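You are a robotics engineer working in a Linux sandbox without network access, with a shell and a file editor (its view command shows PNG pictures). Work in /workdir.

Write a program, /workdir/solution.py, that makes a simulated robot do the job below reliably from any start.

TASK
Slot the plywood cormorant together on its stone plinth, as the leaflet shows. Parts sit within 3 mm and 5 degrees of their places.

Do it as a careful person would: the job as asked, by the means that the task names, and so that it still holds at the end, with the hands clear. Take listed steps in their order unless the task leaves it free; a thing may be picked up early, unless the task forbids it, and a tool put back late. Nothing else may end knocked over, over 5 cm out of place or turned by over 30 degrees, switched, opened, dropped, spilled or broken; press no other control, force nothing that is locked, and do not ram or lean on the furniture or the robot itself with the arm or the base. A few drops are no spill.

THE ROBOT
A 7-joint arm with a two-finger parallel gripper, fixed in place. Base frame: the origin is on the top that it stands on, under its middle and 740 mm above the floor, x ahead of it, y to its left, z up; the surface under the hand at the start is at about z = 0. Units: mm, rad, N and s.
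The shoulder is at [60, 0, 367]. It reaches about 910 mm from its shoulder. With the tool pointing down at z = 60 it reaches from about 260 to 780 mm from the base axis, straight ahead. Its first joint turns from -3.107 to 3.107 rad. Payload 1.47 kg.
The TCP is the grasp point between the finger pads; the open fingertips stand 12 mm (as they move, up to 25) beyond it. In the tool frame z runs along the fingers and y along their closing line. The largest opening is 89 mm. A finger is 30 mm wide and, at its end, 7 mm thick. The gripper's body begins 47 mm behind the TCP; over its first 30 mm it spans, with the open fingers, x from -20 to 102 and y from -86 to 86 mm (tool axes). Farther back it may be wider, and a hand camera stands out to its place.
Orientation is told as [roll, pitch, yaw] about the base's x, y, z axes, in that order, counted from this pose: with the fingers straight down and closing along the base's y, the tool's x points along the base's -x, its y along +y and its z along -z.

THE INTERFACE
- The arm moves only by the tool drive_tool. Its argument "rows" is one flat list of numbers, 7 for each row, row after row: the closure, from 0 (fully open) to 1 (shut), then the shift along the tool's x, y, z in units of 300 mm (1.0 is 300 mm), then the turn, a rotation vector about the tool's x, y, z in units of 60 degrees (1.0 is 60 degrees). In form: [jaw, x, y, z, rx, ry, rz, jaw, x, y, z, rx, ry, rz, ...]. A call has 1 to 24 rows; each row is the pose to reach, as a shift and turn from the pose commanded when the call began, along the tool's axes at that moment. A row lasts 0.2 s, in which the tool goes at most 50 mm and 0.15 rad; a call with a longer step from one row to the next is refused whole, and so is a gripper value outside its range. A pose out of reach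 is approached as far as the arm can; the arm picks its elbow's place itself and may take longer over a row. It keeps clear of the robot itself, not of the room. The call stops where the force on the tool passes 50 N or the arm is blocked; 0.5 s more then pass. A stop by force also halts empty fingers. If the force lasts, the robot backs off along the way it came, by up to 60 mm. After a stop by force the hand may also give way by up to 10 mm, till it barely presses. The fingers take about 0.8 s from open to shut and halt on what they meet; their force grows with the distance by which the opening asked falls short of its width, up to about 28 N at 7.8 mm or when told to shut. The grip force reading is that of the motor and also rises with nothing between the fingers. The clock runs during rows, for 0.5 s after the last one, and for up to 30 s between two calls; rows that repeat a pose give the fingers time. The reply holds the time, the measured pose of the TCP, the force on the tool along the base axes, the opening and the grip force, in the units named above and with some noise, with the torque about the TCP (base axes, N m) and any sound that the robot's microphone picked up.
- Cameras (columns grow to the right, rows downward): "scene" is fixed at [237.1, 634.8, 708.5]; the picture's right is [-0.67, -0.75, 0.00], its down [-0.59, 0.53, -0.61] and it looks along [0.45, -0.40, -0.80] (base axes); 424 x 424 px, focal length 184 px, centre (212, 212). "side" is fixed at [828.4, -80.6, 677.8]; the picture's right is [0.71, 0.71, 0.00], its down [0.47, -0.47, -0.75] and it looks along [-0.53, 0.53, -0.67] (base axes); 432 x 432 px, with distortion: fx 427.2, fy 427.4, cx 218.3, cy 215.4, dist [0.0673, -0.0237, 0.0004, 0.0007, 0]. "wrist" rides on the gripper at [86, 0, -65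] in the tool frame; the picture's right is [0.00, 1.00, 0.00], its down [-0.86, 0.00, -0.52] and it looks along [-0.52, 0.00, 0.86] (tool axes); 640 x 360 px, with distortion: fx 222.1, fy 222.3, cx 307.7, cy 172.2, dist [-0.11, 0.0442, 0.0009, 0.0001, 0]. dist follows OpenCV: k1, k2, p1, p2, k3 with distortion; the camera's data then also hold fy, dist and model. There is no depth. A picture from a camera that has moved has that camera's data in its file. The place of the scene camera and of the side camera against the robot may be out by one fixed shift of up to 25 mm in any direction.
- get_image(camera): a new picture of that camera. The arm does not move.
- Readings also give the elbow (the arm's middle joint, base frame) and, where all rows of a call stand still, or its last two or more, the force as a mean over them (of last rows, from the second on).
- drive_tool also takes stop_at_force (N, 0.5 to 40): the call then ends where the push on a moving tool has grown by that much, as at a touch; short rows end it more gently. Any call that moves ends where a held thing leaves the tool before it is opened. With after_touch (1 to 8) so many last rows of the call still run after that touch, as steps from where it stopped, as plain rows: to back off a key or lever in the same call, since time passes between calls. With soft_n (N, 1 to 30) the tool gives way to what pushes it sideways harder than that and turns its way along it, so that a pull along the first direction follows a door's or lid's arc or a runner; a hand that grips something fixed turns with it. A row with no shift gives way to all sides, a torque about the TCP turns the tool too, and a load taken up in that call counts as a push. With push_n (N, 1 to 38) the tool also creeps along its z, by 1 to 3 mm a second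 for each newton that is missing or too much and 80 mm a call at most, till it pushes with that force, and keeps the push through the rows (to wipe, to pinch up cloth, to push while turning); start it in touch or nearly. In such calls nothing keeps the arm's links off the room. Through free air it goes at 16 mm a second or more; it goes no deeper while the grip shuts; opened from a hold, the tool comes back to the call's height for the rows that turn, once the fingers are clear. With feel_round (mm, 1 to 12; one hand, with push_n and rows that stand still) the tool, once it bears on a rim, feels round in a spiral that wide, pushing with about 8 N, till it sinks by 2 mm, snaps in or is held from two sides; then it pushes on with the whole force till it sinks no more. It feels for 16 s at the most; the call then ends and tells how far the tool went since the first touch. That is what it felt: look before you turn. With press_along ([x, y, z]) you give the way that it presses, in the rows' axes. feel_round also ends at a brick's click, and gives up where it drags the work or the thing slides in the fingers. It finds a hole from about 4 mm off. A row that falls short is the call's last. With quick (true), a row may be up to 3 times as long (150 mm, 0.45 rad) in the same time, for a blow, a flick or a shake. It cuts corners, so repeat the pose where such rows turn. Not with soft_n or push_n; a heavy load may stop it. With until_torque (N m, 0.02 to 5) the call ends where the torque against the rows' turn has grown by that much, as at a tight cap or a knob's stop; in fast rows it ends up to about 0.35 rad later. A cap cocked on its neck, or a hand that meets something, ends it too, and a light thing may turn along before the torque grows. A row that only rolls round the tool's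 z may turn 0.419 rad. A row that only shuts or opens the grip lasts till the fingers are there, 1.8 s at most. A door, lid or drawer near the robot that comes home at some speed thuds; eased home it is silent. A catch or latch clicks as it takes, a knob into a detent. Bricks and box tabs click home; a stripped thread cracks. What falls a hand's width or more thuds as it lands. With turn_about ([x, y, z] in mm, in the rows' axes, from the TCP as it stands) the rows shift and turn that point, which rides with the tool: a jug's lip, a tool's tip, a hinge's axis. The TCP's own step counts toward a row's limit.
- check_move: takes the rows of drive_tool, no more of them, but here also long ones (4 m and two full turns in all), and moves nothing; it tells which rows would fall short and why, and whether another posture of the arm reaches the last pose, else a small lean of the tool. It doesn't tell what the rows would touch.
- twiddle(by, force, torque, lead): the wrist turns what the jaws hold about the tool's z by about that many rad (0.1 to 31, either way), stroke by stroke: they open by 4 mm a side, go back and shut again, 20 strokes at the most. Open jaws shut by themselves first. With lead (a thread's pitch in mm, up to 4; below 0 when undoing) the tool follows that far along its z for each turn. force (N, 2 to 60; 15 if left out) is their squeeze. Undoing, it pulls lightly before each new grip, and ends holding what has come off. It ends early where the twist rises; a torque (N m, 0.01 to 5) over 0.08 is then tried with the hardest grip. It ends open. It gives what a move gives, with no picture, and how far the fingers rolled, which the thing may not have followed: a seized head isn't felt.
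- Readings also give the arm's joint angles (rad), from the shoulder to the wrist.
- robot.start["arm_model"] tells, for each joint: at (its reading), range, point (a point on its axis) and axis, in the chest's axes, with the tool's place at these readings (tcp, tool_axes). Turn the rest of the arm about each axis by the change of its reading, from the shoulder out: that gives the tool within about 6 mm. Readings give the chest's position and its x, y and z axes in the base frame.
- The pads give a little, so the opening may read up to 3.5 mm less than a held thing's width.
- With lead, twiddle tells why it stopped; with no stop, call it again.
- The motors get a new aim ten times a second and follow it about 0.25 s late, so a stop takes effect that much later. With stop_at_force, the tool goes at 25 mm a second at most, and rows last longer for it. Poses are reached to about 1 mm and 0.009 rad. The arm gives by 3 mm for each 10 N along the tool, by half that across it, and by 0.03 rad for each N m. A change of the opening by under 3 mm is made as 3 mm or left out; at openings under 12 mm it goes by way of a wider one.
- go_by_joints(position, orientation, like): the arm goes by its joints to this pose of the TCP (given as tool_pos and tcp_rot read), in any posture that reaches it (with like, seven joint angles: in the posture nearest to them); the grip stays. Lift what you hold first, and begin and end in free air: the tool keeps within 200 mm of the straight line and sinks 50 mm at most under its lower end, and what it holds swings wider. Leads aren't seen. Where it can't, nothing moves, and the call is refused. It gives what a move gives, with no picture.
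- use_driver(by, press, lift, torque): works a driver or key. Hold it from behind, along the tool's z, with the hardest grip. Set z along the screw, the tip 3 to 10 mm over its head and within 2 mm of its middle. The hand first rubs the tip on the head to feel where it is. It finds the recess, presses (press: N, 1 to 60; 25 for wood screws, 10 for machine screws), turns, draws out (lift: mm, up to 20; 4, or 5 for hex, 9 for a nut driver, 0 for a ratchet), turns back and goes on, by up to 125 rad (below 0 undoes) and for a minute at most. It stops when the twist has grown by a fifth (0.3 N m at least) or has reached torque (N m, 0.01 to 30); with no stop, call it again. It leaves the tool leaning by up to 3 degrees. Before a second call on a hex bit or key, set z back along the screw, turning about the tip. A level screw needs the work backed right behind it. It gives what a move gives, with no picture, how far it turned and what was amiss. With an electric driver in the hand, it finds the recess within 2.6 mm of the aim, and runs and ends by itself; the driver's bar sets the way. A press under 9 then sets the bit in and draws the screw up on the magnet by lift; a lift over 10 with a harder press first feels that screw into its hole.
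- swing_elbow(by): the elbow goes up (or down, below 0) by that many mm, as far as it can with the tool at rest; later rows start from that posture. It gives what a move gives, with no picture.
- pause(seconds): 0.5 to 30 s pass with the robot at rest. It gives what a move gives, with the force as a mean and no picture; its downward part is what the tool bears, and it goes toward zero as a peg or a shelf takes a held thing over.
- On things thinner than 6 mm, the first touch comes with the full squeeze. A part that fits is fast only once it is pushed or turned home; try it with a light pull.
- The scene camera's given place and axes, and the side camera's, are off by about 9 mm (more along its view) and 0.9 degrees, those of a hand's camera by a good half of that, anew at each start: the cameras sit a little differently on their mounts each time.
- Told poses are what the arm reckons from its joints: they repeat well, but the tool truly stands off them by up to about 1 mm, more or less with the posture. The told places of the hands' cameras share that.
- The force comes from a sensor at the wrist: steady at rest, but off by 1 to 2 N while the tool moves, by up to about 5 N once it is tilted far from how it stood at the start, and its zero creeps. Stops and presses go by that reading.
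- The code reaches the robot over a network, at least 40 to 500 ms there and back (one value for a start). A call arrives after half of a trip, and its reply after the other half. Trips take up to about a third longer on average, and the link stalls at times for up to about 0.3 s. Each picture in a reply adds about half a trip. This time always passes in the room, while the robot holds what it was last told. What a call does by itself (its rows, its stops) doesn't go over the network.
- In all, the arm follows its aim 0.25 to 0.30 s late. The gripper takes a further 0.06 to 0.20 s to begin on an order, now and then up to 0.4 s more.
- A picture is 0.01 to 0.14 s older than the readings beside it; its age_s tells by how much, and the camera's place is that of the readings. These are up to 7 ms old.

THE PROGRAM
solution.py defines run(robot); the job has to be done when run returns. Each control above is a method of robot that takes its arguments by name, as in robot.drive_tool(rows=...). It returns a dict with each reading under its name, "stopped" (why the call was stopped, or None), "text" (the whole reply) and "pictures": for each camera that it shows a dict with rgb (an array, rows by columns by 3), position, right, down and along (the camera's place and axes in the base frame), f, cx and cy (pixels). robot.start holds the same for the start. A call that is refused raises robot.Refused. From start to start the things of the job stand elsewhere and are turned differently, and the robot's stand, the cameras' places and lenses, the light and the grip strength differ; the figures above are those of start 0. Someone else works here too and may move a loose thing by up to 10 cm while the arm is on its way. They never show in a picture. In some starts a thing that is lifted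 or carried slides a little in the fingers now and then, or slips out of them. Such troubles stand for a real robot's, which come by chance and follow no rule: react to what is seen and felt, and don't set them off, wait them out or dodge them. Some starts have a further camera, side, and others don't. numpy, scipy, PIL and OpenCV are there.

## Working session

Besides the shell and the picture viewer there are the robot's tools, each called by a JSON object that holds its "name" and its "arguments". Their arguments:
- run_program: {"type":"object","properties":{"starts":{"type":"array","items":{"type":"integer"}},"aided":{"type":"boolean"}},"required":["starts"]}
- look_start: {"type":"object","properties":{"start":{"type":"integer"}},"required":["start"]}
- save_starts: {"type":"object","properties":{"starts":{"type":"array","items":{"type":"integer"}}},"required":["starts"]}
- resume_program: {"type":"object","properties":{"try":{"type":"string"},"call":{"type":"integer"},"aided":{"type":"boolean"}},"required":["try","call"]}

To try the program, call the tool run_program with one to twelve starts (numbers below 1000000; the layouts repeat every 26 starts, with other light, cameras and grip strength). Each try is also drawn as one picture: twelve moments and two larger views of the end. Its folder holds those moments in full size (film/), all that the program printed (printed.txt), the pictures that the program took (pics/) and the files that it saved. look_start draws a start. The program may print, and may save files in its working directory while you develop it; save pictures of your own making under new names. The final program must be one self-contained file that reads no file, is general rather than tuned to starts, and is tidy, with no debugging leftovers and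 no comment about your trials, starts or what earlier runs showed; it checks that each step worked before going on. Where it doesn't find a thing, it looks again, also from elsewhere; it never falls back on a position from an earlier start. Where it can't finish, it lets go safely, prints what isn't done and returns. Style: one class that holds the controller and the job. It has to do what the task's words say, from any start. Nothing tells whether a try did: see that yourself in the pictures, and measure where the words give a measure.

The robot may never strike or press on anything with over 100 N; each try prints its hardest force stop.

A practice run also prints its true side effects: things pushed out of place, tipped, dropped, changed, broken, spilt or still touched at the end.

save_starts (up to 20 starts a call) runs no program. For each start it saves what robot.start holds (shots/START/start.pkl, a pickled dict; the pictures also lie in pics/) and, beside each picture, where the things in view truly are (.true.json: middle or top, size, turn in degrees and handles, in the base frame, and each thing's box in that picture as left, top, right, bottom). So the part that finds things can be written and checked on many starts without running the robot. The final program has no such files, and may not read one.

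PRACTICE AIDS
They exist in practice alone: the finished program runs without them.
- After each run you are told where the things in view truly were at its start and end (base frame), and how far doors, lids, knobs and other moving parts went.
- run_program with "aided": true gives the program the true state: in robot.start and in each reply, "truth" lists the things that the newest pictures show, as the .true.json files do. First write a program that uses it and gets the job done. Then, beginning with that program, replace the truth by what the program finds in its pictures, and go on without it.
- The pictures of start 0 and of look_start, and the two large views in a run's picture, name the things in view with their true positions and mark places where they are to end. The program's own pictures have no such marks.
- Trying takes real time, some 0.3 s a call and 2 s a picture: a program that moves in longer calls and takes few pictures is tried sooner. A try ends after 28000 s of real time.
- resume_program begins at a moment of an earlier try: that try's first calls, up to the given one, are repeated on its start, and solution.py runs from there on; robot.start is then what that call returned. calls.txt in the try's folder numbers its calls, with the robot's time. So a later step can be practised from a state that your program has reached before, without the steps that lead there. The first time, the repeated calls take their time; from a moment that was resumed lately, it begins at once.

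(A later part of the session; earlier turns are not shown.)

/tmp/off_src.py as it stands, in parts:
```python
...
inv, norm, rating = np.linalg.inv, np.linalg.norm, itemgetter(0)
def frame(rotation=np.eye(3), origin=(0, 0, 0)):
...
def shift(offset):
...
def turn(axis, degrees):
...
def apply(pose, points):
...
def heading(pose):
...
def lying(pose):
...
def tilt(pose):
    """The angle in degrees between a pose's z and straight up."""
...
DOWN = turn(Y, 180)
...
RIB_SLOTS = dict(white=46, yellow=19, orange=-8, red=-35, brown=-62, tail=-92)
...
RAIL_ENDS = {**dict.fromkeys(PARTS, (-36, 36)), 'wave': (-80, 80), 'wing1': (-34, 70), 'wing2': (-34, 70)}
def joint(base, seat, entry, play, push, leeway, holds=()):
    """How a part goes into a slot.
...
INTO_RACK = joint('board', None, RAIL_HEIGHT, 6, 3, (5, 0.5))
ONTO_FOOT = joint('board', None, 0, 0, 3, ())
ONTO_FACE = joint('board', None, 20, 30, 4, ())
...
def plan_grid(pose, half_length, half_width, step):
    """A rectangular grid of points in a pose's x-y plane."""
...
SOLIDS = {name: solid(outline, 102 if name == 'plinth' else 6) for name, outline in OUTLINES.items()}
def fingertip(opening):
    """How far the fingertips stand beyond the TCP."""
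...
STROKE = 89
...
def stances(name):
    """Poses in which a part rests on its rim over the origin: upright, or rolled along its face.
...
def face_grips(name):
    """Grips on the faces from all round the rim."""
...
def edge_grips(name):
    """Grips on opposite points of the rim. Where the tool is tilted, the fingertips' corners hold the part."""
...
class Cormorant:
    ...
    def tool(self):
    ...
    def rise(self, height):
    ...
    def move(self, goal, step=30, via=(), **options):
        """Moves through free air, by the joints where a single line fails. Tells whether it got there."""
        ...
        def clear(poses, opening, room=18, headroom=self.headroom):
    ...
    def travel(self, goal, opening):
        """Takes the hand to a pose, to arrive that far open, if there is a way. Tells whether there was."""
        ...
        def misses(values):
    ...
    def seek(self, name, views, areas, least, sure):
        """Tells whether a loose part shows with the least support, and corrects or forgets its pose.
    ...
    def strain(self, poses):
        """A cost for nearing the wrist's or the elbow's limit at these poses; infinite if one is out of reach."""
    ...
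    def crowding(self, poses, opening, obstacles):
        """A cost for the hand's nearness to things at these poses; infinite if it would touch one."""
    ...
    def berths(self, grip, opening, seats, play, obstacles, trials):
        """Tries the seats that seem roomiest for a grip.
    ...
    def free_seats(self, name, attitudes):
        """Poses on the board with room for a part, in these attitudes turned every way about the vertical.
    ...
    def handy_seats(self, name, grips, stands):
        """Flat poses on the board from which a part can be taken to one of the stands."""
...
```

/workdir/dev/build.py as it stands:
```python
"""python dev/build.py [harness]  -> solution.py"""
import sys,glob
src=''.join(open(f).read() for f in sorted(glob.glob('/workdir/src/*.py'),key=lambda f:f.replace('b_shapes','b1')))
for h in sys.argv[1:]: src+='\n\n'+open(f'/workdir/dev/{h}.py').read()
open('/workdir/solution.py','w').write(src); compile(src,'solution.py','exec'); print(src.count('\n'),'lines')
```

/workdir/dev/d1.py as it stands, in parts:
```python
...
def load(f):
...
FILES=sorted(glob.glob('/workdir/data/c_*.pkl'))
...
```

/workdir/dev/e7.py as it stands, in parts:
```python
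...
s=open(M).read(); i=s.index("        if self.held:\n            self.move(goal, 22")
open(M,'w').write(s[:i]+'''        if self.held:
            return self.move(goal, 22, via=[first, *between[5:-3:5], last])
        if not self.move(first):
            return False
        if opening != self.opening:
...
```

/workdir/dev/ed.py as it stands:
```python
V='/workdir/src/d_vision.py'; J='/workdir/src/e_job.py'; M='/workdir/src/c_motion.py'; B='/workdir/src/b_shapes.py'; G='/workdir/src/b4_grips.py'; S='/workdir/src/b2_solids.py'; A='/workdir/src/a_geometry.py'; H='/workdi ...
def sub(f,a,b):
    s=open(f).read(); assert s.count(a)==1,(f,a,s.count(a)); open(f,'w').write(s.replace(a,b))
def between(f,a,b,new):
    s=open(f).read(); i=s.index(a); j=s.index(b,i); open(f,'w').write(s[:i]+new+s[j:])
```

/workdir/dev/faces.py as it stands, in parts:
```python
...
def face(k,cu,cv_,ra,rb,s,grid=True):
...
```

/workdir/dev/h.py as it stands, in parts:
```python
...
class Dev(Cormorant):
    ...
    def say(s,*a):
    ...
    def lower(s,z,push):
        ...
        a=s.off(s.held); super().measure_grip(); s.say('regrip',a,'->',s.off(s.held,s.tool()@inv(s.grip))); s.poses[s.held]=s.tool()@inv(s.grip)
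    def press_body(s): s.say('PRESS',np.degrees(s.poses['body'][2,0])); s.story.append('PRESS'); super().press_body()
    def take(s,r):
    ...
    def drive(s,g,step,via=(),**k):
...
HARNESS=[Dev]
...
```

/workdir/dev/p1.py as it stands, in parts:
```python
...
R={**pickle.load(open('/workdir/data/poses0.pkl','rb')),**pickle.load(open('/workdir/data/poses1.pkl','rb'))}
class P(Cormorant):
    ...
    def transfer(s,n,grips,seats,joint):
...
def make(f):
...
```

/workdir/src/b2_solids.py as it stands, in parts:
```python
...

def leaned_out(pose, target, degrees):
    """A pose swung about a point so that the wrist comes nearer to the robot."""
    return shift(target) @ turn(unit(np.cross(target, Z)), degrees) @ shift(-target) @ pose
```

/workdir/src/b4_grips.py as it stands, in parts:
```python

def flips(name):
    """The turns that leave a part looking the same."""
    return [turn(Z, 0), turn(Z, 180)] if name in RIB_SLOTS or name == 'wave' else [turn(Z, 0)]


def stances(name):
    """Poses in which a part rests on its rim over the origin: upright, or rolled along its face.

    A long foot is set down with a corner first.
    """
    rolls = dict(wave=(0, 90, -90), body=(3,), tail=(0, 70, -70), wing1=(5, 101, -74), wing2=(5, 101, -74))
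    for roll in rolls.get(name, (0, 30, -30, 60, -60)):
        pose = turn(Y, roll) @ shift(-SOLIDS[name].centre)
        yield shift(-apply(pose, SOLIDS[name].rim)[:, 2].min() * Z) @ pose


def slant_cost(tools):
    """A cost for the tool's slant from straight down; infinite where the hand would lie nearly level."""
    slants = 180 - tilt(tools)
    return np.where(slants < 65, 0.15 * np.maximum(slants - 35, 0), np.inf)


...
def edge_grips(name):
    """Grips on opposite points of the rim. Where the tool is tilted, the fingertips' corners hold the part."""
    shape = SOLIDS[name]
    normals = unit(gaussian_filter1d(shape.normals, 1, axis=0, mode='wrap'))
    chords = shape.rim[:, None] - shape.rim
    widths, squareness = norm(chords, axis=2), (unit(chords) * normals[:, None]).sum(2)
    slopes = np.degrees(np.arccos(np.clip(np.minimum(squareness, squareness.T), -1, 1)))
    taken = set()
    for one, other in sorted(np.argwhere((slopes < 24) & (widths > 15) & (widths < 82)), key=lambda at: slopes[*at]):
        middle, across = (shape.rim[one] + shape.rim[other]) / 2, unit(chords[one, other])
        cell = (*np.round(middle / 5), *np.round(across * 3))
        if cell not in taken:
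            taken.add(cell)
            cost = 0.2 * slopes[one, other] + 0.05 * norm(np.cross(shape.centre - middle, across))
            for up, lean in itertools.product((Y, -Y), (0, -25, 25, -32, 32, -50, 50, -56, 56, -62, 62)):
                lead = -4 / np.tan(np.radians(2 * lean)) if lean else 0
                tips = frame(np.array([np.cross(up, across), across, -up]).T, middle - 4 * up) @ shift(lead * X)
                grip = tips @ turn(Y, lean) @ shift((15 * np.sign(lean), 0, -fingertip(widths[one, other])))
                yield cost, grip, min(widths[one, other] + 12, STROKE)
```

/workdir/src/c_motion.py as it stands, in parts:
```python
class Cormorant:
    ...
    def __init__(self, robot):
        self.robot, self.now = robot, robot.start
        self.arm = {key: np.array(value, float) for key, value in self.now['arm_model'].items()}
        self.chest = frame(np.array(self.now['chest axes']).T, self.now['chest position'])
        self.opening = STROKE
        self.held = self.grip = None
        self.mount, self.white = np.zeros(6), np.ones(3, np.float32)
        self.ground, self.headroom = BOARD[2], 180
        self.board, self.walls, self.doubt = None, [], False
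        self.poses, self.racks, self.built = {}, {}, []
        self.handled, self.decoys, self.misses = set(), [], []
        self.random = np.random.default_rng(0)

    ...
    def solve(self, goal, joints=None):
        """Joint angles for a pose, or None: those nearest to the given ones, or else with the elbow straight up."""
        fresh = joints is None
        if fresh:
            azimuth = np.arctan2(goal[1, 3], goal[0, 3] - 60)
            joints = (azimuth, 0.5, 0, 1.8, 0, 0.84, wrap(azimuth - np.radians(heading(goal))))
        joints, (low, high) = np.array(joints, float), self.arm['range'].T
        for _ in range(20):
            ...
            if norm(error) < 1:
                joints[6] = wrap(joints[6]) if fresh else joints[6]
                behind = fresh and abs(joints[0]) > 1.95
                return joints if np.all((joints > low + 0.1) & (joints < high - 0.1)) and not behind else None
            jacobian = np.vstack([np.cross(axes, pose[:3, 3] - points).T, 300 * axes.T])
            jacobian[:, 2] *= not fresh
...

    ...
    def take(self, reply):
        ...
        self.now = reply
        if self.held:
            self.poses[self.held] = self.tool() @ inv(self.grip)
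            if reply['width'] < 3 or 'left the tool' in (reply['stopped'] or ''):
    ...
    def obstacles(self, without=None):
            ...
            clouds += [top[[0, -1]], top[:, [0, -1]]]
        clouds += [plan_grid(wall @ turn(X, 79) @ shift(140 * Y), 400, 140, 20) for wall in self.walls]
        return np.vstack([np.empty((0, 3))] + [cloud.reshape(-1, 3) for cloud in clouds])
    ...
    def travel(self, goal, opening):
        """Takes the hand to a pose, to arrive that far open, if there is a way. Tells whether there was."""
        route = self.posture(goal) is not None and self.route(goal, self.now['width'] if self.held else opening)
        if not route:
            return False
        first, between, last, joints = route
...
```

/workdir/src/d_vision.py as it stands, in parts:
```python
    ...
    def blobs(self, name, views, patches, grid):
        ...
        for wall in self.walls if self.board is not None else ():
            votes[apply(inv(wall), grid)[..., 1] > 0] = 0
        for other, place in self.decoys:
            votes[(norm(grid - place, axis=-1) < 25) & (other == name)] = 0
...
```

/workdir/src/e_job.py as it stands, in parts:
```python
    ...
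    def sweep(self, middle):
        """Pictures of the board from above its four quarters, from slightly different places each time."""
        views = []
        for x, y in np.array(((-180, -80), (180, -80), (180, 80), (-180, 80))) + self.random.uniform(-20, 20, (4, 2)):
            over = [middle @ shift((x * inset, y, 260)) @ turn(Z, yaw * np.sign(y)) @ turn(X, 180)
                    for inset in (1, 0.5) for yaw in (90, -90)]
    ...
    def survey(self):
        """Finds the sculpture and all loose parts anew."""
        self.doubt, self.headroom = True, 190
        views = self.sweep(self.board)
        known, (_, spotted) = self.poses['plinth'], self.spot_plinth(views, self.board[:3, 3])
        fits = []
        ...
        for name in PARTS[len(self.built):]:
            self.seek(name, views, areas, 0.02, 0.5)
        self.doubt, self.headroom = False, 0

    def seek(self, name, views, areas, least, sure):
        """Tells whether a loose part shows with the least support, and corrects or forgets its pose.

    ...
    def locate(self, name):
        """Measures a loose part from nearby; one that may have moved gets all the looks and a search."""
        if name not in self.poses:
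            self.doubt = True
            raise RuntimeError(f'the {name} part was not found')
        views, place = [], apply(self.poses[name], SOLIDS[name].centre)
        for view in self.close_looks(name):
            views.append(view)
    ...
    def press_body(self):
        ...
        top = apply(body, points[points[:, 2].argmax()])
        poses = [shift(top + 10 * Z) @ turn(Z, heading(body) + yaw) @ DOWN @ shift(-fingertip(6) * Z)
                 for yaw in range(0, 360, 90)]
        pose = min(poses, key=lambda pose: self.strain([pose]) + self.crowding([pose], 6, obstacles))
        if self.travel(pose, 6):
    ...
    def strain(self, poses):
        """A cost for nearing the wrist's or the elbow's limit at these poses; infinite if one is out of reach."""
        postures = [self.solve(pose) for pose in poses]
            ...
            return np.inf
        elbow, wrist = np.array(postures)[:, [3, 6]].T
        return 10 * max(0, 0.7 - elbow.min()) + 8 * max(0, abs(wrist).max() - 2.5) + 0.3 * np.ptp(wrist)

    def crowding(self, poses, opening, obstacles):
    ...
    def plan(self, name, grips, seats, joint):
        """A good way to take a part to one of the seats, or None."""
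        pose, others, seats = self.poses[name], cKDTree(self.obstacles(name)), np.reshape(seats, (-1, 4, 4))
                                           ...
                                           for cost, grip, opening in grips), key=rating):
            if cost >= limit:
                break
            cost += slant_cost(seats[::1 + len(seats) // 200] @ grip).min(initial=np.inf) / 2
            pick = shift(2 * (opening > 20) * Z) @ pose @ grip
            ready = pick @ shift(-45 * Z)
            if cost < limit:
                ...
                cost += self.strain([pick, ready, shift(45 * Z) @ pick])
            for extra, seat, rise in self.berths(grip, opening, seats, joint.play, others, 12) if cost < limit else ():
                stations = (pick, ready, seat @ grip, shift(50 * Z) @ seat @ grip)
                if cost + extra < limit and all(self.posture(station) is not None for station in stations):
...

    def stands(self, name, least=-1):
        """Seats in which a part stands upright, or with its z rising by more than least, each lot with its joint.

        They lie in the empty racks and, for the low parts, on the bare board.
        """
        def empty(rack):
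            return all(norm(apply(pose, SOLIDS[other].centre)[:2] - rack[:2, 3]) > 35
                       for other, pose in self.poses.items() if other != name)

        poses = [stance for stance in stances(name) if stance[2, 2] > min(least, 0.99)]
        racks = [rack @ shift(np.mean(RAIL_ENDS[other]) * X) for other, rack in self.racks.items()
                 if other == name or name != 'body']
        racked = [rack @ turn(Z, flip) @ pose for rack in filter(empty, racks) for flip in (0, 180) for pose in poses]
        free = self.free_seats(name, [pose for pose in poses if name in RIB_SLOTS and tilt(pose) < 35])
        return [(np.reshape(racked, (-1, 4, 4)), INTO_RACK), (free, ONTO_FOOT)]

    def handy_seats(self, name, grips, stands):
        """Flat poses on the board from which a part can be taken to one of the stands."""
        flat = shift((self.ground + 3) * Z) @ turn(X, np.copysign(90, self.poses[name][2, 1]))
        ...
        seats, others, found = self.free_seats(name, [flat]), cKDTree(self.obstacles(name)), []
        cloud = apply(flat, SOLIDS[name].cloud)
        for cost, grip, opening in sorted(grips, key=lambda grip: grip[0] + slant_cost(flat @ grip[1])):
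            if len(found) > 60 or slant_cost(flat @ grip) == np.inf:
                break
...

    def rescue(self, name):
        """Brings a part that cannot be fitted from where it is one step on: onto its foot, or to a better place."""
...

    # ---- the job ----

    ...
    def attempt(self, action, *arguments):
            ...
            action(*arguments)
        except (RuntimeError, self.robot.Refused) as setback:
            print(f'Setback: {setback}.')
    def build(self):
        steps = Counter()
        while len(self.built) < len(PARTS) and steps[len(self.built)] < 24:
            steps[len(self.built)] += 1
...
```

View /workdir/start0/pics/000_scene.png

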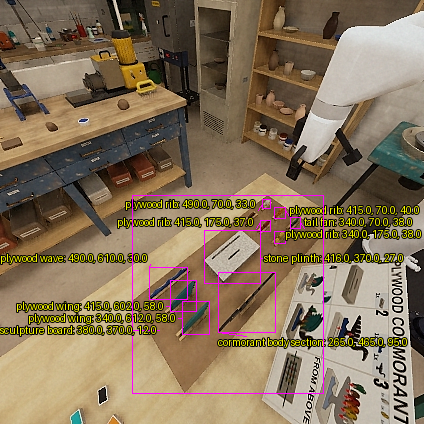

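```bash
cd /workdir; cp -r src tmp/src_bak5; cd dev; cat > e9.py <<'EOF'
from ed import *
# stances
between(G,'def stances(name):','def slant_cost','''def stances(name, racked):
    """Poses in which a part is set on its rim over the origin: upright, or rolled along its face.

    A long foot goes into a rack with a corner first; the wave may then swing down into it like a knife's blade.
    """
    if racked:
        rolls = dict(wave=(2, 65, -65), body=(3,), tail=(0, 70, -70), wing1=WING_ROLLS, wing2=WING_ROLLS)
        rolls = rolls.get(name, (0, 30, -30, 60, -60))
    else:
        rolls = (0, 12, -12) if name in RIB_SLOTS else () if name == 'body' else (0,)
    for roll in rolls:
        pose = turn(Y, roll) @ shift(-SOLIDS[name].centre)
        yield shift(-apply(pose, SOLIDS[name].rim)[:, 2].min() * Z) @ pose


''')
sub(G,'''

def flips(name):''','''

WING_ROLLS = (5, -20, 30, -74, 101)


def flips(name):''')
sub(G,'''            for up, lean in itertools.product((Y, -Y), (0, -25, 25, -32, 32, -50, 50, -56, 56, -62, 62)):
                lead = -4 / np.tan(np.radians(2 * lean)) if lean else 0
                tips = frame(np.array([np.cross(up, across), across, -up]).T, middle - 4 * up) @ shift(lead * X)
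                grip = tips @ turn(Y, lean) @ shift((15 * np.sign(lean), 0, -fingertip(widths[one, other])))
                yield cost, grip, min(widths[one, other] + 12, STROKE)
''','''            for up, lean in itertools.product((Y, -Y), (0, -25, 25, -32, 32, -50, 50, -56, 56, -62, 62)):
                lead = -4 / np.tan(np.radians(2 * lean)) if lean else 0
                tips = frame(np.array([np.cross(up, across), across, -up]).T, middle - 4 * up) @ shift(lead * X)
                grip = tips @ turn(Y, lean) @ shift((15 * np.sign(lean), 0, -fingertip(widths[one, other])))
                opening = min(widths[one, other] + 12, STROKE)
                yield cost + 0.05 * abs(lean), shift(-5 * up) @ grip, opening
                yield cost + 0.05 * abs(lean) + 3, grip, opening
''')
sub(S,'''def leaned_out(''','''def poke(spot, yaw, lean=0):
    """The tool's pose with the nearly shut fingertips 10 mm over a spot."""
    return shift(spot + 10 * Z) @ turn(Z, yaw) @ turn(X, lean) @ DOWN @ shift(-fingertip(6) * Z)


def leaned_out(''')
# motion
sub(M,'''                behind = fresh and abs(joints[0]) > 1.95
                return joints if np.all((joints > low + 0.1) & (joints < high - 0.1)) and not behind else None
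''','''                room = min(*(joints - low), *(high - joints))
                return joints if (room > 0.1 and abs(joints[0]) < 1.95 if fresh else room > -0.1) else None
''')
sub(M,'''        if self.held:
            return self.move(goal, 22''','''        if self.held and min(joints[5], self.now['joint angles'][5]) > 0.3:
            return self.move(goal, 22''')
sub(M,'''"""Takes the hand to a pose, to arrive that far open, if there is a way. Tells whether there was."""''',
'''"""Takes the hand to a pose, to arrive that far open, if there is a way. Tells whether there was.

        A part is carried along lines, unless the wrist is so straight that it could flip over on them.
        """''')
sub(M,'''plan_grid(wall @ turn(X, 79) @ shift(140 * Y), 400, 140, 20) for wall in self.walls]''',
'''plan_grid(wall @ shift(self.recess * Y) @ turn(X, 79) @ shift(140 * Y), 400, 140, 20)
                   for wall in self.walls]''')
sub(M,"self.board, self.walls, self.doubt = None, [], False","self.board, self.walls, self.recess = None, [], 0\n        self.doubt, self.vain_searches = False, 0")
sub(V,'''            votes[apply(inv(wall), grid)[..., 1] > 0] = 0
''','''            votes[apply(inv(wall), grid)[..., 1] > np.where(grid[..., 2] < 40, 90, 0)] = 0
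''')
sub(J,'''            self.seek(name, views, areas, 0.02, 0.5)
        self.doubt, self.headroom = False, 0
''','''            self.seek(name, views, areas, 0.02, 0.5)
        centres = [apply(pose, SOLIDS[name].centre) for name, pose in self.poses.items()]
        self.recess = 50 * (apply(inv(self.walls[0]), centres)[:, 1].max() > -30)
        self.doubt, self.headroom = False, 0
''')
sub(J,'''        """Finds the sculpture and all loose parts anew."""''','''        """Finds the sculpture and all loose parts anew.

        The margin that is kept from the leaflet is given up while a part lies within it.
        """''')
sub(J,'''        views = []
        for x, y in np.array(((-180, -80), (180, -80), (180, 80), (-180, 80))) + self.random.uniform(-20, 20, (4, 2)):
''','''        views, scatter = [], self.random.uniform(-1, 1, (4, 2)) * (20 + self.vain_searches * np.array((25, 6)))
        for x, y in scatter + ((-180, -80), (180, -80), (180, 80), (-180, 80)):
''')
sub(J,'''        if name not in self.poses:
            self.doubt = True
            raise RuntimeError(f'the {name} part was not found')
''','''        if name not in self.poses:
            self.doubt = True
            self.vain_searches += 1
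            raise RuntimeError(f'the {name} part was not found')
''')
sub(J,'''        poses = [shift(top + 10 * Z) @ turn(Z, heading(body) + yaw) @ DOWN @ shift(-fingertip(6) * Z)
                 for yaw in range(0, 360, 90)]
''','''        poses = [poke(top, heading(body) + yaw) for yaw in range(0, 360, 90)]
''')
sub(J,'''        elbow, wrist = np.array(postures)[:, [3, 6]].T
        return 10 * max(0, 0.7 - elbow.min()) + 8 * max(0, abs(wrist).max() - 2.5) + 0.3 * np.ptp(wrist)
''','''        elbow, bend, roll = np.array(postures)[:, [3, 5, 6]].T
        return (10 * max(0, 0.7 - elbow.min()) + 20 * max(0, 0.3 - abs(bend).min())
                + 8 * max(0, abs(roll).max() - 2.5) + 0.3 * np.ptp(roll))
''')
sub(J,'''"""A cost for nearing the wrist's or the elbow's limit at these poses; infinite if one is out of reach."""''',
'''"""A cost for a straight elbow, a straight wrist or a far roll at poses; infinite if one is out of reach."""''')
between(J,'    def stands(self','    def handy_seats','''    def stands(self, name, least=-1):
        """Seats in which a part stands upright, or with its z rising by more than least, each lot with its joint.

        They lie in the empty racks and on the bare board. For a lying part the board comes first, being less
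        exacting, and a lying rib needs no rack.
        """
        def empty(rack):
            return all(norm(apply(pose, SOLIDS[other].centre)[:2] - rack[:2, 3]) > 35
                       for other, pose in self.poses.items() if other != name)

        bare, racked = ([pose for pose in stances(name, racked) if pose[2, 2] > min(least, 0.99)] for racked in (0, 1))
        racks = [rack @ shift(np.mean(RAIL_ENDS[other]) * X) for other, rack in self.racks.items()
                 if other == name or name != 'body']
        racked = [rack @ turn(Z, flip) @ pose for rack in filter(empty, racks) for flip in (0, 180) for pose in racked]
        bare, racked = (self.free_seats(name, bare), ONTO_FOOT), (np.reshape(racked, (-1, 4, 4)), INTO_RACK)
        return [racked, bare] if not lying(self.poses[name]) else [bare] if name in RIB_SLOTS else [bare, racked]

''')
between(J,'    def rescue(self','    # ---- the job','''    def drag(self, name):
        """Draws a part toward more room with the fingertips pressed on it. Tells whether there was a way."""
        points, obstacles = apply(self.poses[name], SOLIDS[name].cloud[::3]), self.obstacles(name)
        low = cKDTree(obstacles[(obstacles[:, 2] > points[:, 2].min() - 2) & (obstacles[:, 2] < 130), :2])
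        around, best = np.vstack([obstacles, points]), (np.inf, None, None)
        for spot in self.random.choice(apply(self.poses[name], SOLIDS[name].inner), 500):
            start = poke(spot + 3 * Z, self.random.uniform(0, 360), self.random.normal(0, 20))
            offset = apply(turn(Z, self.random.uniform(0, 360)), self.random.uniform(25, 100) * X)
            steps = np.linspace(0 * offset, offset, 6)
            rooms = np.sqrt(np.minimum(low.query((steps[:, None] + points)[..., :2])[0], 50)).mean(1)
            cost = 10 * (4 * (np.maximum.accumulate(rooms) - rooms).max() - rooms[-1])
            cost += 0.2 * norm(spot - points.mean(0)) + 0.1 * (180 - tilt(start)) + 0.03 * norm(offset)
            if cost < best[0]:
                cost += self.crowding([shift(step - 9 * Z) @ start for step in steps], 6, obstacles)
                cost += self.crowding([start], 6, around) + self.strain([start, shift(offset) @ start])
                best = min(best, (cost, start, offset), key=rating)
        cost, start, offset = best
        if cost == np.inf or not self.travel(start, 6):
            return False
        self.lower(start[2, 3] - 16, 4)
        self.drive(shift(offset) @ self.tool(), 6, push_n=5, press_along=(-self.tool()[2, :3]).tolist())
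        self.poses[name] = shift((self.tool() - start)[:3, 3] * (1, 1, 0)) @ self.poses[name]
        self.handled.add(name)
        self.misses.clear()
        self.rise(start[2, 3] + 30)
        return True

    def rescue(self, name):
        """Brings a part that cannot be fitted from where it is one step on: onto its foot, or to a better place.

        After every second miss the next of the means comes first.
        """
        def stand_up():
            stands = self.stands(name, -1 if lying(pose) else pose[2, 2] + 0.2)
            return any(self.transfer(name, grips, *stand) for stand in stands)

        def lay_elsewhere():
            return (self.transfer(name, grips, self.handy_seats(name, grips), ONTO_FACE)
                    or self.transfer(name, grips, self.free_seats(name, [pose]), ONTO_FACE))

        pose, grips = self.poses[name], [*face_grips(name), *edge_grips(name)]
        means = np.roll([stand_up, lay_elsewhere, lambda: self.drag(name)], -(len(self.misses) // 2))
        if not any(remedy() for remedy in means):
            self.doubt = True
            raise RuntimeError(f'the {name} part cannot be taken from where it is')

''')
sub(J,'''    def handy_seats(self, name, grips, stands):
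        """Flat poses on the board from which a part can be taken to one of the stands."""''','''    def handy_seats(self, name, grips):
        """Flat poses on the board from which a part can be stood up."""''')
sub(J,'''        cloud = apply(flat, SOLIDS[name].cloud)
        for cost''','''        cloud, stands = apply(flat, SOLIDS[name].cloud), self.stands(name)
        for cost''')
sub(J,'except (RuntimeError, self.robot.Refused) as setback','except (RuntimeError, ValueError, self.robot.Refused) as setback')
sub(J,'steps[len(self.built)] < 24:','steps[len(self.built)] < 50 and self.vain_searches < 8:')
sub(H,"    def press_body(s)","""    def drag(s,n):
        p=apply(s.poses[n],SOLIDS[n].centre); s.tag='drag'; ok=super().drag(n); s.story.append('DRAG' if ok else 'nodrag'); s.say('DRAG',n,ok,p,apply(s.poses[n],SOLIDS[n].centre)-p); return ok
    def press_body(s)""")
EOF
python e9.py; cd ..; python dev/build.py; cat dev/p1.py; cat dev/q3.py; cat dev/q4.py
```

```text
1521 lines
from d1 import *
R={**pickle.load(open('/workdir/data/poses0.pkl','rb')),**pickle.load(open('/workdir/data/poses1.pkl','rb'))}
class P(Cormorant):
    def posture(s,p,like=None): return s.solve(p,like)
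    def transfer(s,n,grips,seats,joint):
        w=s.plan(n,grips,seats,joint); s.calls+=1
        if w:
            s.acts.append(('rack' if joint is INTO_RACK else 'foot' if joint is ONTO_FOOT else 'board')+'(%s a%.0f r%.0f t%.0f>%.0f)'%('face' if w.opening<=20 else 'edge',tilt(w.seat),w.rise,*[np.degrees(np.arccos(-(T@w.grip)[2,2])) for T in (s.poses[n],w.seat)])); s.poses[n]=shift(np.r_[s.random.normal(0,1.5,2),0])@w.seat@turn(Y,s.random.normal()*2*(joint is ONTO_FACE))
        return bool(w)
    def seat(s,n):
        b=JOINTS[n].base
        return (s.poses[b] if b=='plinth' or b in s.built else s.seat(b))@JOINTS[n].seat
def make(f):
    st,n,sw,cl=pickle.load(open(f,'rb')); s=P(SimpleNamespace(start=pickle.load(open(f'/workdir/shots/{st}/start.pkl','rb')))); s.__dict__.update(cl[0][4]); s.headroom=0; s.now=cl[-1][2]
    s.poses={k:p for k,p in s.poses.items() if k=='plinth' or k in s.built}
    for k in PARTS[PARTS.index(n)+1:]:
        if k in s.racks: s.poses[k]=s.racks[k]
    s.poses[n]=R[f]; s.acts=[]; s.calls=0
    return s,st,n
if __name__=='__main__':
  for f in FILES[int(sys.argv[1])::2]:
    if R[f] is None: continue
    s,st,n=make(f); t0=time.process_time(); p0=s.poses[n]
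    for k in range(4):
        w=s.plan(n,top_grips(n),[s.seat(n)@q for q in flips(n)],JOINTS[n])
        if w: s.acts.append('OK'); break
        try: s.rescue(n)
        except RuntimeError as e: s.acts.append('NONE'); break
    if s.acts!=['OK']: print(st,n,'%.0f'%np.degrees(np.arcsin(abs(p0[2,1]))),apply(inv(s.board)@p0,SOLIDS[n].centre).round(),*s.acts,'%.0fs'%(time.process_time()-t0),flush=True)
from p2 import *
def last_state(run,n):
    L=pickle.load(open(f'/workdir/runs/{run}/log.pkl','rb')); i=max(i for i,l in enumerate(L[:-8]) if l[0]=='loc_'+n); l=L[i]
    st=int(run.split('start')[1]); s=P(SimpleNamespace(start=pickle.load(open(f'/workdir/shots/{st}/start.pkl','rb')))); s.__dict__.update(l[4]); s.now=l[2]; s.acts=[]; s.calls=0; s.headroom=0
    return s,L,i
if __name__=='__main__':
  ims=[]
  for run in ('020_start10','020_start20'):
    s,L,i=last_state(run,'body'); ims+=[L[i][3]['rgb'],L[i-2][3]['rgb']]
    pose=s.poses['body']; others=s.obstacles('body'); around=np.vstack([others,apply(pose,SOLIDS['body'].cloud)])
    for kind,gs in (('face',face_grips('body')),('edge',edge_grips('body'))):
        gs=list(gs); ok=[]
        for c,g,o in gs:
            if slant_cost(pose@g)==np.inf: continue
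            pick=shift(2*(o>20)*Z)@pose@g; ready=pick@shift(-45*Z)
            a=s.crowding([pick,pick@shift(-20*Z),ready,shift(50*Z)@ready],o,around)
            if a<np.inf:
                b=s.crowding([shift(h*Z)@pick for h in (3,15,45,90)],max(6,o-12),others); st=s.strain([pick,ready,shift(45*Z)@pick]); ok.append((c,a,b,st,o,180-tilt(pick),*g[:3,3]))
        print(run,kind,len(gs),len(ok)); print(np.array(ok)[:12])
    print([len(x[0]) for x in s.stands('body')],len(s.free_seats('body',[pose])),len(s.free_seats('body',[turn(X,90)])))
  cv2.imwrite('/workdir/tmp/q3.png',np.vstack([np.hstack(ims[:2]),np.hstack(ims[2:])])[...,::-1])
from q3 import *
for run in ('020_start10','020_start20'):
    s,L,i=last_state(run,'body'); n='body'; t=time.process_time()
    for k in range(4):
        w=s.plan(n,top_grips(n),[s.seat(n)@q for q in flips(n)],JOINTS[n])
        if w: s.acts.append('OK'); break
        try: s.rescue(n)
        except RuntimeError as e: s.acts.append('NONE'); break
        s.acts.append(str(apply(inv(s.board)@s.poses[n],SOLIDS[n].centre).round()))
    print(run[4:],n,*s.acts,'%.0fs'%(time.process_time()-t),flush=True)
```

```bash
cd /workdir/dev; python - <<'EOF'
s=open('p1.py').read()
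s=s.replace("    def seat(s,n):","""    def travel(s,g,o): s.now=dict(s.now); s.at=g; return True
    def tool(s): return s.at
    def lower(s,*a): pass
    def rise(s,*a): pass
    def drive(s,g,*a,**k): s.acts.append('drag%s t%.0f'%((g-s.at)[:2,3].round(),180-tilt(g))); s.at=g
    def seat(s,n):""")
open('p1.py','w').write(s)
EOF
export OMP_NUM_THREADS=1; (timeout 560 python p1.py 0 > ../tmp/p1_0.txt 2>&1 &) ; timeout 560 python p1.py 1 > ../tmp/p1_1.txt 2>&1; sleep 5; cat ../tmp/p1_0.txt ../tmp/p1_1.txt
```

```text
11 orange 55 [158. 120.  19.] foot(edge a0 r0 t22>36) OK 5s
11 tail 0 [192.  67.  24.] rack(edge a0 r0 t39>58) OK 4s
11 white 0 [185.  60.  22.] rack(face a60 r1 t56>50) OK 2s
11 wing2 61 [  9. 103.  26.] rack(edge a74 r0 t52>49) OK 28s
12 body 85 [102.  51.  14.] rack(edge a3 r0 t35>59) OK 6s
12 orange 78 [-174.  -66.   11.] foot(edge a12 r0 t20>60) OK 7s
14 brown 89 [131.  77.   9.] board(edge a90 r1 t1>0) foot(edge a0 r0 t56>34) OK 109s
14 red 90 [136.  67.   4.] board(edge a90 r0 t25>25) foot(edge a0 r0 t32>59) OK 42s
14 wave 69 [-177.   91.   12.] board(edge a90 r2 t31>25) rack(edge a65 r0 t32>62) OK 32s
14 wing1 90 [-7. 79. 33.] foot(edge a0 r0 t32>62) OK 5s
15 tail 89 [-288.   34.   16.] board(edge a90 r6 t25>25) foot(edge a0 r0 t32>58) OK 138s
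15 wing1 62 [232.   0.  31.] foot(edge a0 r0 t24>42) OK 7s
2 tail 79 [-183.    6.   16.] board(edge a90 r1 t11>0) foot(edge a12 r0 t32>59) OK 98s
12 brown 89 [-133.  -33.    4.] board(edge a90 r1 t1>0) foot(edge a0 r0 t56>34) OK 56s
12 red 70 [-142.  -82.   13.] board(edge a90 r1 t15>25) foot(edge a0 r0 t50>40) OK 70s
12 wave 88 [ 195. -136.    4.] rack(edge a65 r0 t51>42) board(edge a90 r27 t46>62) rack(edge a65 r0 t50>42) OK 102s
12 wing2 82 [232.   3.  20.] rack(edge a30 r0 t46>59) OK 23s
14 body 90 [-68.  -1.  33.] rack(edge a3 r0 t50>40) OK 14s
14 white 35 [206. 122.  20.] board(edge a90 r2 t14>50) foot(edge a0 r0 t50>40) OK 71s
15 brown 89 [-192. -140.    4.] board(edge a90 r1 t25>25) foot(edge a0 r0 t56>34) OK 63s
15 red 76 [-296.  -78.   10.] foot(edge a0 r0 t40>50) OK 16s
15 wing2 90 [232.   7.  15.] rack(edge a30 r0 t32>64) OK 16s
2 white 64 [-307.  -92.   14.] board(edge a90 r1 t26>0) foot(edge a12 r0 t32>58) OK 103s
5 tail 75 [-172.    7.   10.] foot(edge a12 r0 t22>61) OK 3s
```

```bash
cd /workdir/dev; pkill -f p1.py; cat > p4.py <<'EOF'
from p1 import *
import cProfile,pstats
for f in FILES:
    if R[f] is None: continue
    st,n=pickle.load(open(f,'rb'))[:2]
    if (st,n)==(int(sys.argv[1]),sys.argv[2]):
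        s,st,n=make(f); print(len(list(edge_grips(n))),len(list(face_grips(n))))
        pr=cProfile.Profile(); pr.enable(); s.rescue(n); pr.disable(); print(s.acts)
        pstats.Stats(pr).sort_stats('cumtime').print_stats(22)
EOF
export OMP_NUM_THREADS=1; timeout 400 python p4.py 12 brown | cut -c1-150
```

```text
(no output)
```

```bash
cd /workdir/dev; cat d1.py | head -20; python - <<'EOF'
from d1 import *
for f in FILES[:8]:
    a=pickle.load(open(f,'rb')); print(f,repr(a[0]),repr(a[1]))
EOF
```

```text
from off import *
def load(f):
    st,n,sw,cl=pickle.load(open(f,'rb')); s=O(); s.__dict__.update(cl[0][4]); s.poses=dict(s.poses)
    c=apply(s.poses[n],SOLIDS[n].box.mean(0)); z=np.diff(SOLIDS[n].box,axis=0)[0]
    ts=[t for l in cl for t in l[1] if 'size' in t and 'centre' in t and abs(t['size'][0]-z[0])<1.6 and abs(t['size'][2]-z[2])<.9]
    t=min(ts,key=lambda t:norm(t['centre']-c))
    return s,st,n,[s.view(l) for l in sw],[s.view(l) for l in cl],t
def crop(s,v,c,r=60,size=200,im=None):
    p=s.project(np.array(c,float),v); k=size/2/(r*v.lens[0,0]/norm(s.camera(v)[:3,3]-c))
    M=np.array([[k,0,size/2-k*p[0]],[0,k,size/2-k*p[1]]])
    return cv2.warpAffine((v.rgb**.8*255).astype(np.uint8) if im is None else im,M,(size,size),flags=cv2.INTER_CUBIC),M
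FILES=sorted(glob.glob('/workdir/data/c_*.pkl'))
if __name__=='__main__':
    ims=[]
    for f in FILES:
        s,st,n,sw,cl,t=load(f); im=crop(s,cl[0],t['centre'],max(t['size'])*.9)[0]; cv2.putText(im,f'{st} {n} {t["tilt"]}',(2,14),0,.5,(255,0,255),1); ims.append(im)
    sheet(ims,cols=8,s=1)
/workdir/data/c_11_body.pkl '11' 'body'
/workdir/data/c_11_brown.pkl '11' 'brown'
/workdir/data/c_11_orange.pkl '11' 'orange'
/workdir/data/c_11_red.pkl '11' 'red'
/workdir/data/c_11_tail.pkl '11' 'tail'
/workdir/data/c_11_wave.pkl '11' 'wave'
/workdir/data/c_11_white.pkl '11' 'white'
/workdir/data/c_11_wing1.pkl '11' 'wing1'
```

```bash
cd /workdir/dev; sed -i 's/(int(sys.argv\[1\]),sys.argv\[2\])/(sys.argv[1],sys.argv[2])/' p4.py; export OMP_NUM_THREADS=1; timeout 400 python p4.py 12 brown | cut -c1-150
```

```text
5192 46
['board(edge a90 r1 t1>0)']
         12164786 function calls (12162794 primitive calls) in 62.687 seconds

   Ordered by: cumulative time
   List reduced from 236 to 22 due to restriction <22>

   ncalls  tottime  percall  cumtime  percall filename:lineno(function)
        1    0.002    0.002   62.687   62.687 /tmp/off_src.py:1447(rescue)
   1992/1    0.005    0.000   62.256   62.256 {built-in method builtins.any}
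        3    0.000    0.000   62.256   20.752 /tmp/off_src.py:1462(<genexpr>)
        1    0.000    0.000   58.873   58.873 /tmp/off_src.py:1456(lay_elsewhere)
     2134   15.074    0.007   52.165    0.024 /tmp/off_src.py:1186(berths)
        2    0.000    0.000   42.584   21.292 /workdir/dev/p1.py:5(transfer)
        2    0.251    0.125   42.583   21.292 /tmp/off_src.py:1206(plan)
    23689    4.743    0.000   26.982    0.001 /tmp/off_src.py:594(clearance)
        1    0.044    0.044   19.002   19.002 /tmp/off_src.py:1267(handy_seats)
     1708    0.074    0.000   16.354    0.010 /tmp/off_src.py:1155(strain)
     3590    1.138    0.000   16.261    0.005 /tmp/off_src.py:478(solve)
     5105    0.054    0.000   15.064    0.003 /tmp/off_src.py:1164(crowding)
      602    0.021    0.000   13.887    0.023 /tmp/off_src.py:1277(<genexpr>)
      590    0.002    0.000   13.886    0.024 {built-in method builtins.next}
    36206   10.277    0.000   10.625    0.000 /tmp/off_src.py:280(box_gap)
    16595    1.852    0.000    6.691    0.000 /tmp/off_src.py:469(forward)
   247747    6.486    0.000    6.629    0.000 /tmp/off_src.py:49(apply)
    16599    1.564    0.000    4.871    0.000 /tmp/off_src.py:45(rotation_vector)
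        1    0.000    0.000    3.383    3.383 /tmp/off_src.py:1452(stand_up)
    47378    0.787    0.000    3.079    0.000 /tmp/off_src.py:588(floor)
   119351    0.261    0.000    2.855    0.000 /tmp/off_src.py:32(spin)
```

```bash
cd /workdir/dev; python - <<'EOF'
from ed import *
sub(J,'''            for extra, seat, rise in self.berths(grip, opening, seats, joint.play, others, 12) if cost < limit else ():
''','''            if cost >= limit:
                continue
            limit -= 0.1
            for extra, seat, rise in self.berths(grip, opening, seats, joint.play, others, 12):
''')
sub(J,'''        """A good way to take a part to one of the seats, or None."""''','''        """A good way to take a part to one of the seats, or None. The longer it seeks, the less it asks for."""''')
sub(J,"if len(found) > 60 or","if len(found) > 40 or")
EOF
cd ..; python dev/build.py; cd dev; export OMP_NUM_THREADS=1; (timeout 1500 python p1.py 0 > ../tmp/p1_0.txt 2>&1 &) ; timeout 570 python p1.py 1 > ../tmp/p1_1.txt 2>&1; sleep 2; cat ../tmp/p1_0.txt ../tmp/p1_1.txt
```

```text
1524 lines
11 orange 55 [158. 120.  19.] foot(edge a0 r0 t15>40) OK 5s
11 tail 0 [192.  67.  24.] rack(edge a0 r0 t39>58) OK 4s
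11 white 0 [185.  60.  22.] rack(face a60 r1 t56>50) OK 2s
11 wing2 61 [  9. 103.  26.] rack(edge a74 r5 t38>64) OK 30s
12 body 85 [102.  51.  14.] rack(edge a3 r0 t35>59) OK 9s
12 orange 78 [-174.  -66.   11.] foot(edge a12 r0 t20>60) OK 8s
14 brown 89 [131.  77.   9.] board(edge a90 r6 t1>0) foot(edge a0 r0 t56>34) OK 79s
14 red 90 [136.  67.   4.] board(edge a90 r0 t25>25) foot(edge a0 r0 t32>58) OK 38s
14 wave 69 [-177.   91.   12.] board(edge a90 r2 t31>25) rack(edge a65 r0 t32>62) OK 32s
14 wing1 90 [-7. 79. 33.] foot(edge a0 r0 t32>62) OK 6s
15 tail 89 [-288.   34.   16.] board(edge a90 r6 t25>25) foot(edge a0 r0 t32>58) OK 66s
15 wing1 62 [232.   0.  31.] foot(edge a0 r0 t24>42) OK 7s
2 tail 79 [-183.    6.   16.] board(edge a90 r1 t11>0) foot(edge a0 r0 t32>58) OK 53s
2 wing1 0 [277. -10.  38.] rack(face a101 r0 t8>56) board(face a101 r0 t13>13) rack(edge a30 r0 t49>47) OK 102s
2 yellow 78 [-141.   17.   11.] foot(edge a12 r0 t24>60) OK 6s
5 wing1 82 [243.  86.  10.] board(edge a90 r4 t19>25) foot(edge a0 r0 t32>59) OK 52s
5 yellow 89 [ 2. 96.  4.] foot(edge a0 r0 t49>42) OK 7s
8 tail 77 [-335.   13.   11.] foot(edge a0 r0 t61>46) OK 10s
8 wing1 68 [-21.  46.  22.] rack(edge a74 r4 t33>64) OK 11s
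12 brown 89 [-133.  -33.    4.] board(edge a90 r1 t1>0) foot(edge a12 r0 t50>40) OK 51s
12 red 70 [-142.  -82.   13.] board(edge a90 r1 t17>25) foot(edge a0 r0 t32>59) OK 46s
12 wave 88 [ 195. -136.    4.] rack(edge a65 r0 t51>42) board(edge a90 r27 t46>62) rack(edge a65 r0 t50>42) OK 102s
12 wing2 82 [232.   3.  20.] rack(edge a30 r0 t46>60) OK 22s
14 body 90 [-68.  -1.  33.] rack(edge a3 r0 t32>58) OK 10s
14 white 35 [206. 122.  20.] board(edge a90 r2 t14>50) foot(edge a0 r0 t50>40) OK 55s
15 brown 89 [-192. -140.    4.] board(edge a90 r1 t25>25) foot(edge a0 r0 t56>34) OK 56s
15 red 76 [-296.  -78.   10.] foot(edge a0 r0 t40>50) OK 19s
15 wing2 90 [232.   7.  15.] rack(edge a30 r0 t32>64) OK 16s
2 white 64 [-307.  -92.   14.] board(edge a90 r6 t11>32) foot(edge a12 r0 t32>60) rack(face a0 r0 t22>10) OK 69s
5 tail 75 [-172.    7.   10.] foot(edge a12 r0 t22>61) OK 3s
6 wing1 64 [-96.  43.  21.] rack(edge a30 r0 t30>64) OK 16s
```

```bash
cd /workdir/dev; pkill -f p1.py; export OMP_NUM_THREADS=1; (timeout 400 python p4.py 14 brown | cut -c1-150 | head -24 > ../tmp/a.txt &) ; timeout 400 python p4.py 15 tail | cut -c1-150 | head -24; sleep 20; cat ../tmp/a.txt
```

```text
5720 78
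['board(edge a90 r6 t25>25)']
         15790689 function calls (15788708 primitive calls) in 57.963 seconds

   Ordered by: cumulative time
   List reduced from 236 to 22 due to restriction <22>

   ncalls  tottime  percall  cumtime  percall filename:lineno(function)
        1    0.002    0.002   57.963   57.963 /tmp/off_src.py:1450(rescue)
   1981/1    0.005    0.000   57.425   57.425 {built-in method builtins.any}
        3    0.000    0.000   57.425   19.142 /tmp/off_src.py:1465(<genexpr>)
        2    0.000    0.000   49.569   24.784 /workdir/dev/p1.py:5(transfer)
        2    0.214    0.107   49.568   24.784 /tmp/off_src.py:1206(plan)
        1    0.000    0.000   45.536   45.536 /tmp/off_src.py:1459(lay_elsewhere)
     1777    4.733    0.003   34.688    0.020 /tmp/off_src.py:1186(berths)
     1697    0.069    0.000   25.978    0.015 /tmp/off_src.py:1155(strain)
     3737    1.771    0.000   25.914    0.007 /tmp/off_src.py:478(solve)
    16605    4.490    0.000   23.759    0.001 /tmp/off_src.py:594(clearance)
     3177    0.050    0.000   17.378    0.005 /tmp/off_src.py:1164(crowding)
        1    0.000    0.000   11.889   11.889 /tmp/off_src.py:1455(stand_up)
        2    0.000    0.000   11.103    5.552 /tmp/off_src.py:1457(<genexpr>)
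    26811    3.127    0.000   10.994    0.000 /tmp/off_src.py:469(forward)
    28574    9.171    0.000    9.351    0.000 /tmp/off_src.py:280(box_gap)
    26815    2.219    0.000    7.217    0.000 /tmp/off_src.py:45(rotation_vector)
5192 46
['board(edge a90 r6 t1>0)']
         15515418 function calls (15513379 primitive calls) in 75.689 seconds

   Ordered by: cumulative time
   List reduced from 236 to 22 due to restriction <22>

   ncalls  tottime  percall  cumtime  percall filename:lineno(function)
        1    0.003    0.003   75.689   75.689 /tmp/off_src.py:1450(rescue)
   2039/1    0.004    0.000   75.121   75.121 {built-in method builtins.any}
        3    0.000    0.000   75.121   25.040 /tmp/off_src.py:1465(<genexpr>)
        1    0.000    0.000   62.425   62.425 /tmp/off_src.py:1459(lay_elsewhere)
     2106   19.166    0.009   53.326    0.025 /tmp/off_src.py:1186(berths)
        2    0.000    0.000   49.222   24.611 /workdir/dev/p1.py:5(transfer)
        2    0.247    0.123   49.222   24.611 /tmp/off_src.py:1206(plan)
    21842    4.610    0.000   26.244    0.001 /tmp/off_src.py:594(clearance)
     1755    0.073    0.000   25.522    0.015 /tmp/off_src.py:1155(strain)
     3806    1.780    0.000   25.427    0.007 /tmp/off_src.py:478(solve)
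        1    0.053    0.053   25.168   25.168 /tmp/off_src.py:1270(handy_seats)
      704    0.003    0.000   20.330    0.029 {built-in method builtins.next}
      715    0.023    0.000   20.329    0.028 /tmp/off_src.py:1280(<genexpr>)
     3627    0.056    0.000   16.426    0.005 /tmp/off_src.py:1164(crowding)
        1    0.000    0.000   12.696   12.696 /tmp/off_src.py:1455(stand_up)
        2    0.000    0.000   11.965    5.983 /tmp/off_src.py:1457(<genexpr>)
```

```bash
cd /workdir/dev; python - <<'EOF'
from ed import *
sub(J,"limit -= 0.1","limit -= 0.3")
EOF
cat > dropw.py <<'EOF'
class DropW(Drop):
    left=2; dragged=False
    def rescue(s,n):
        if not s.dragged and s.forced:
            s.dragged=True
            if s.drag(n): return
        super().rescue(n)
    def fit_in(s,n,w):
        if s.left: s.left-=1; s.plans={n:s.rng.uniform(0,.6)}
        super().fit_in(n,w)
    def step(s):
        if s.built: raise TimeoutError
        super().step()
    def build(s):
        s.rng=np.random.default_rng(int(abs(sum(s.now['joint angles']))*1e4+s.now['pictures']['wrist']['rgb'].sum()))
        s.plans={}; s.forced=s.rng.uniform()<.6; s.cap=1100; Dev.build(s)
HARNESS.append(DropW)
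EOF
cd ..; python dev/build.py h drop dropw
```

```text
1673 lines
```

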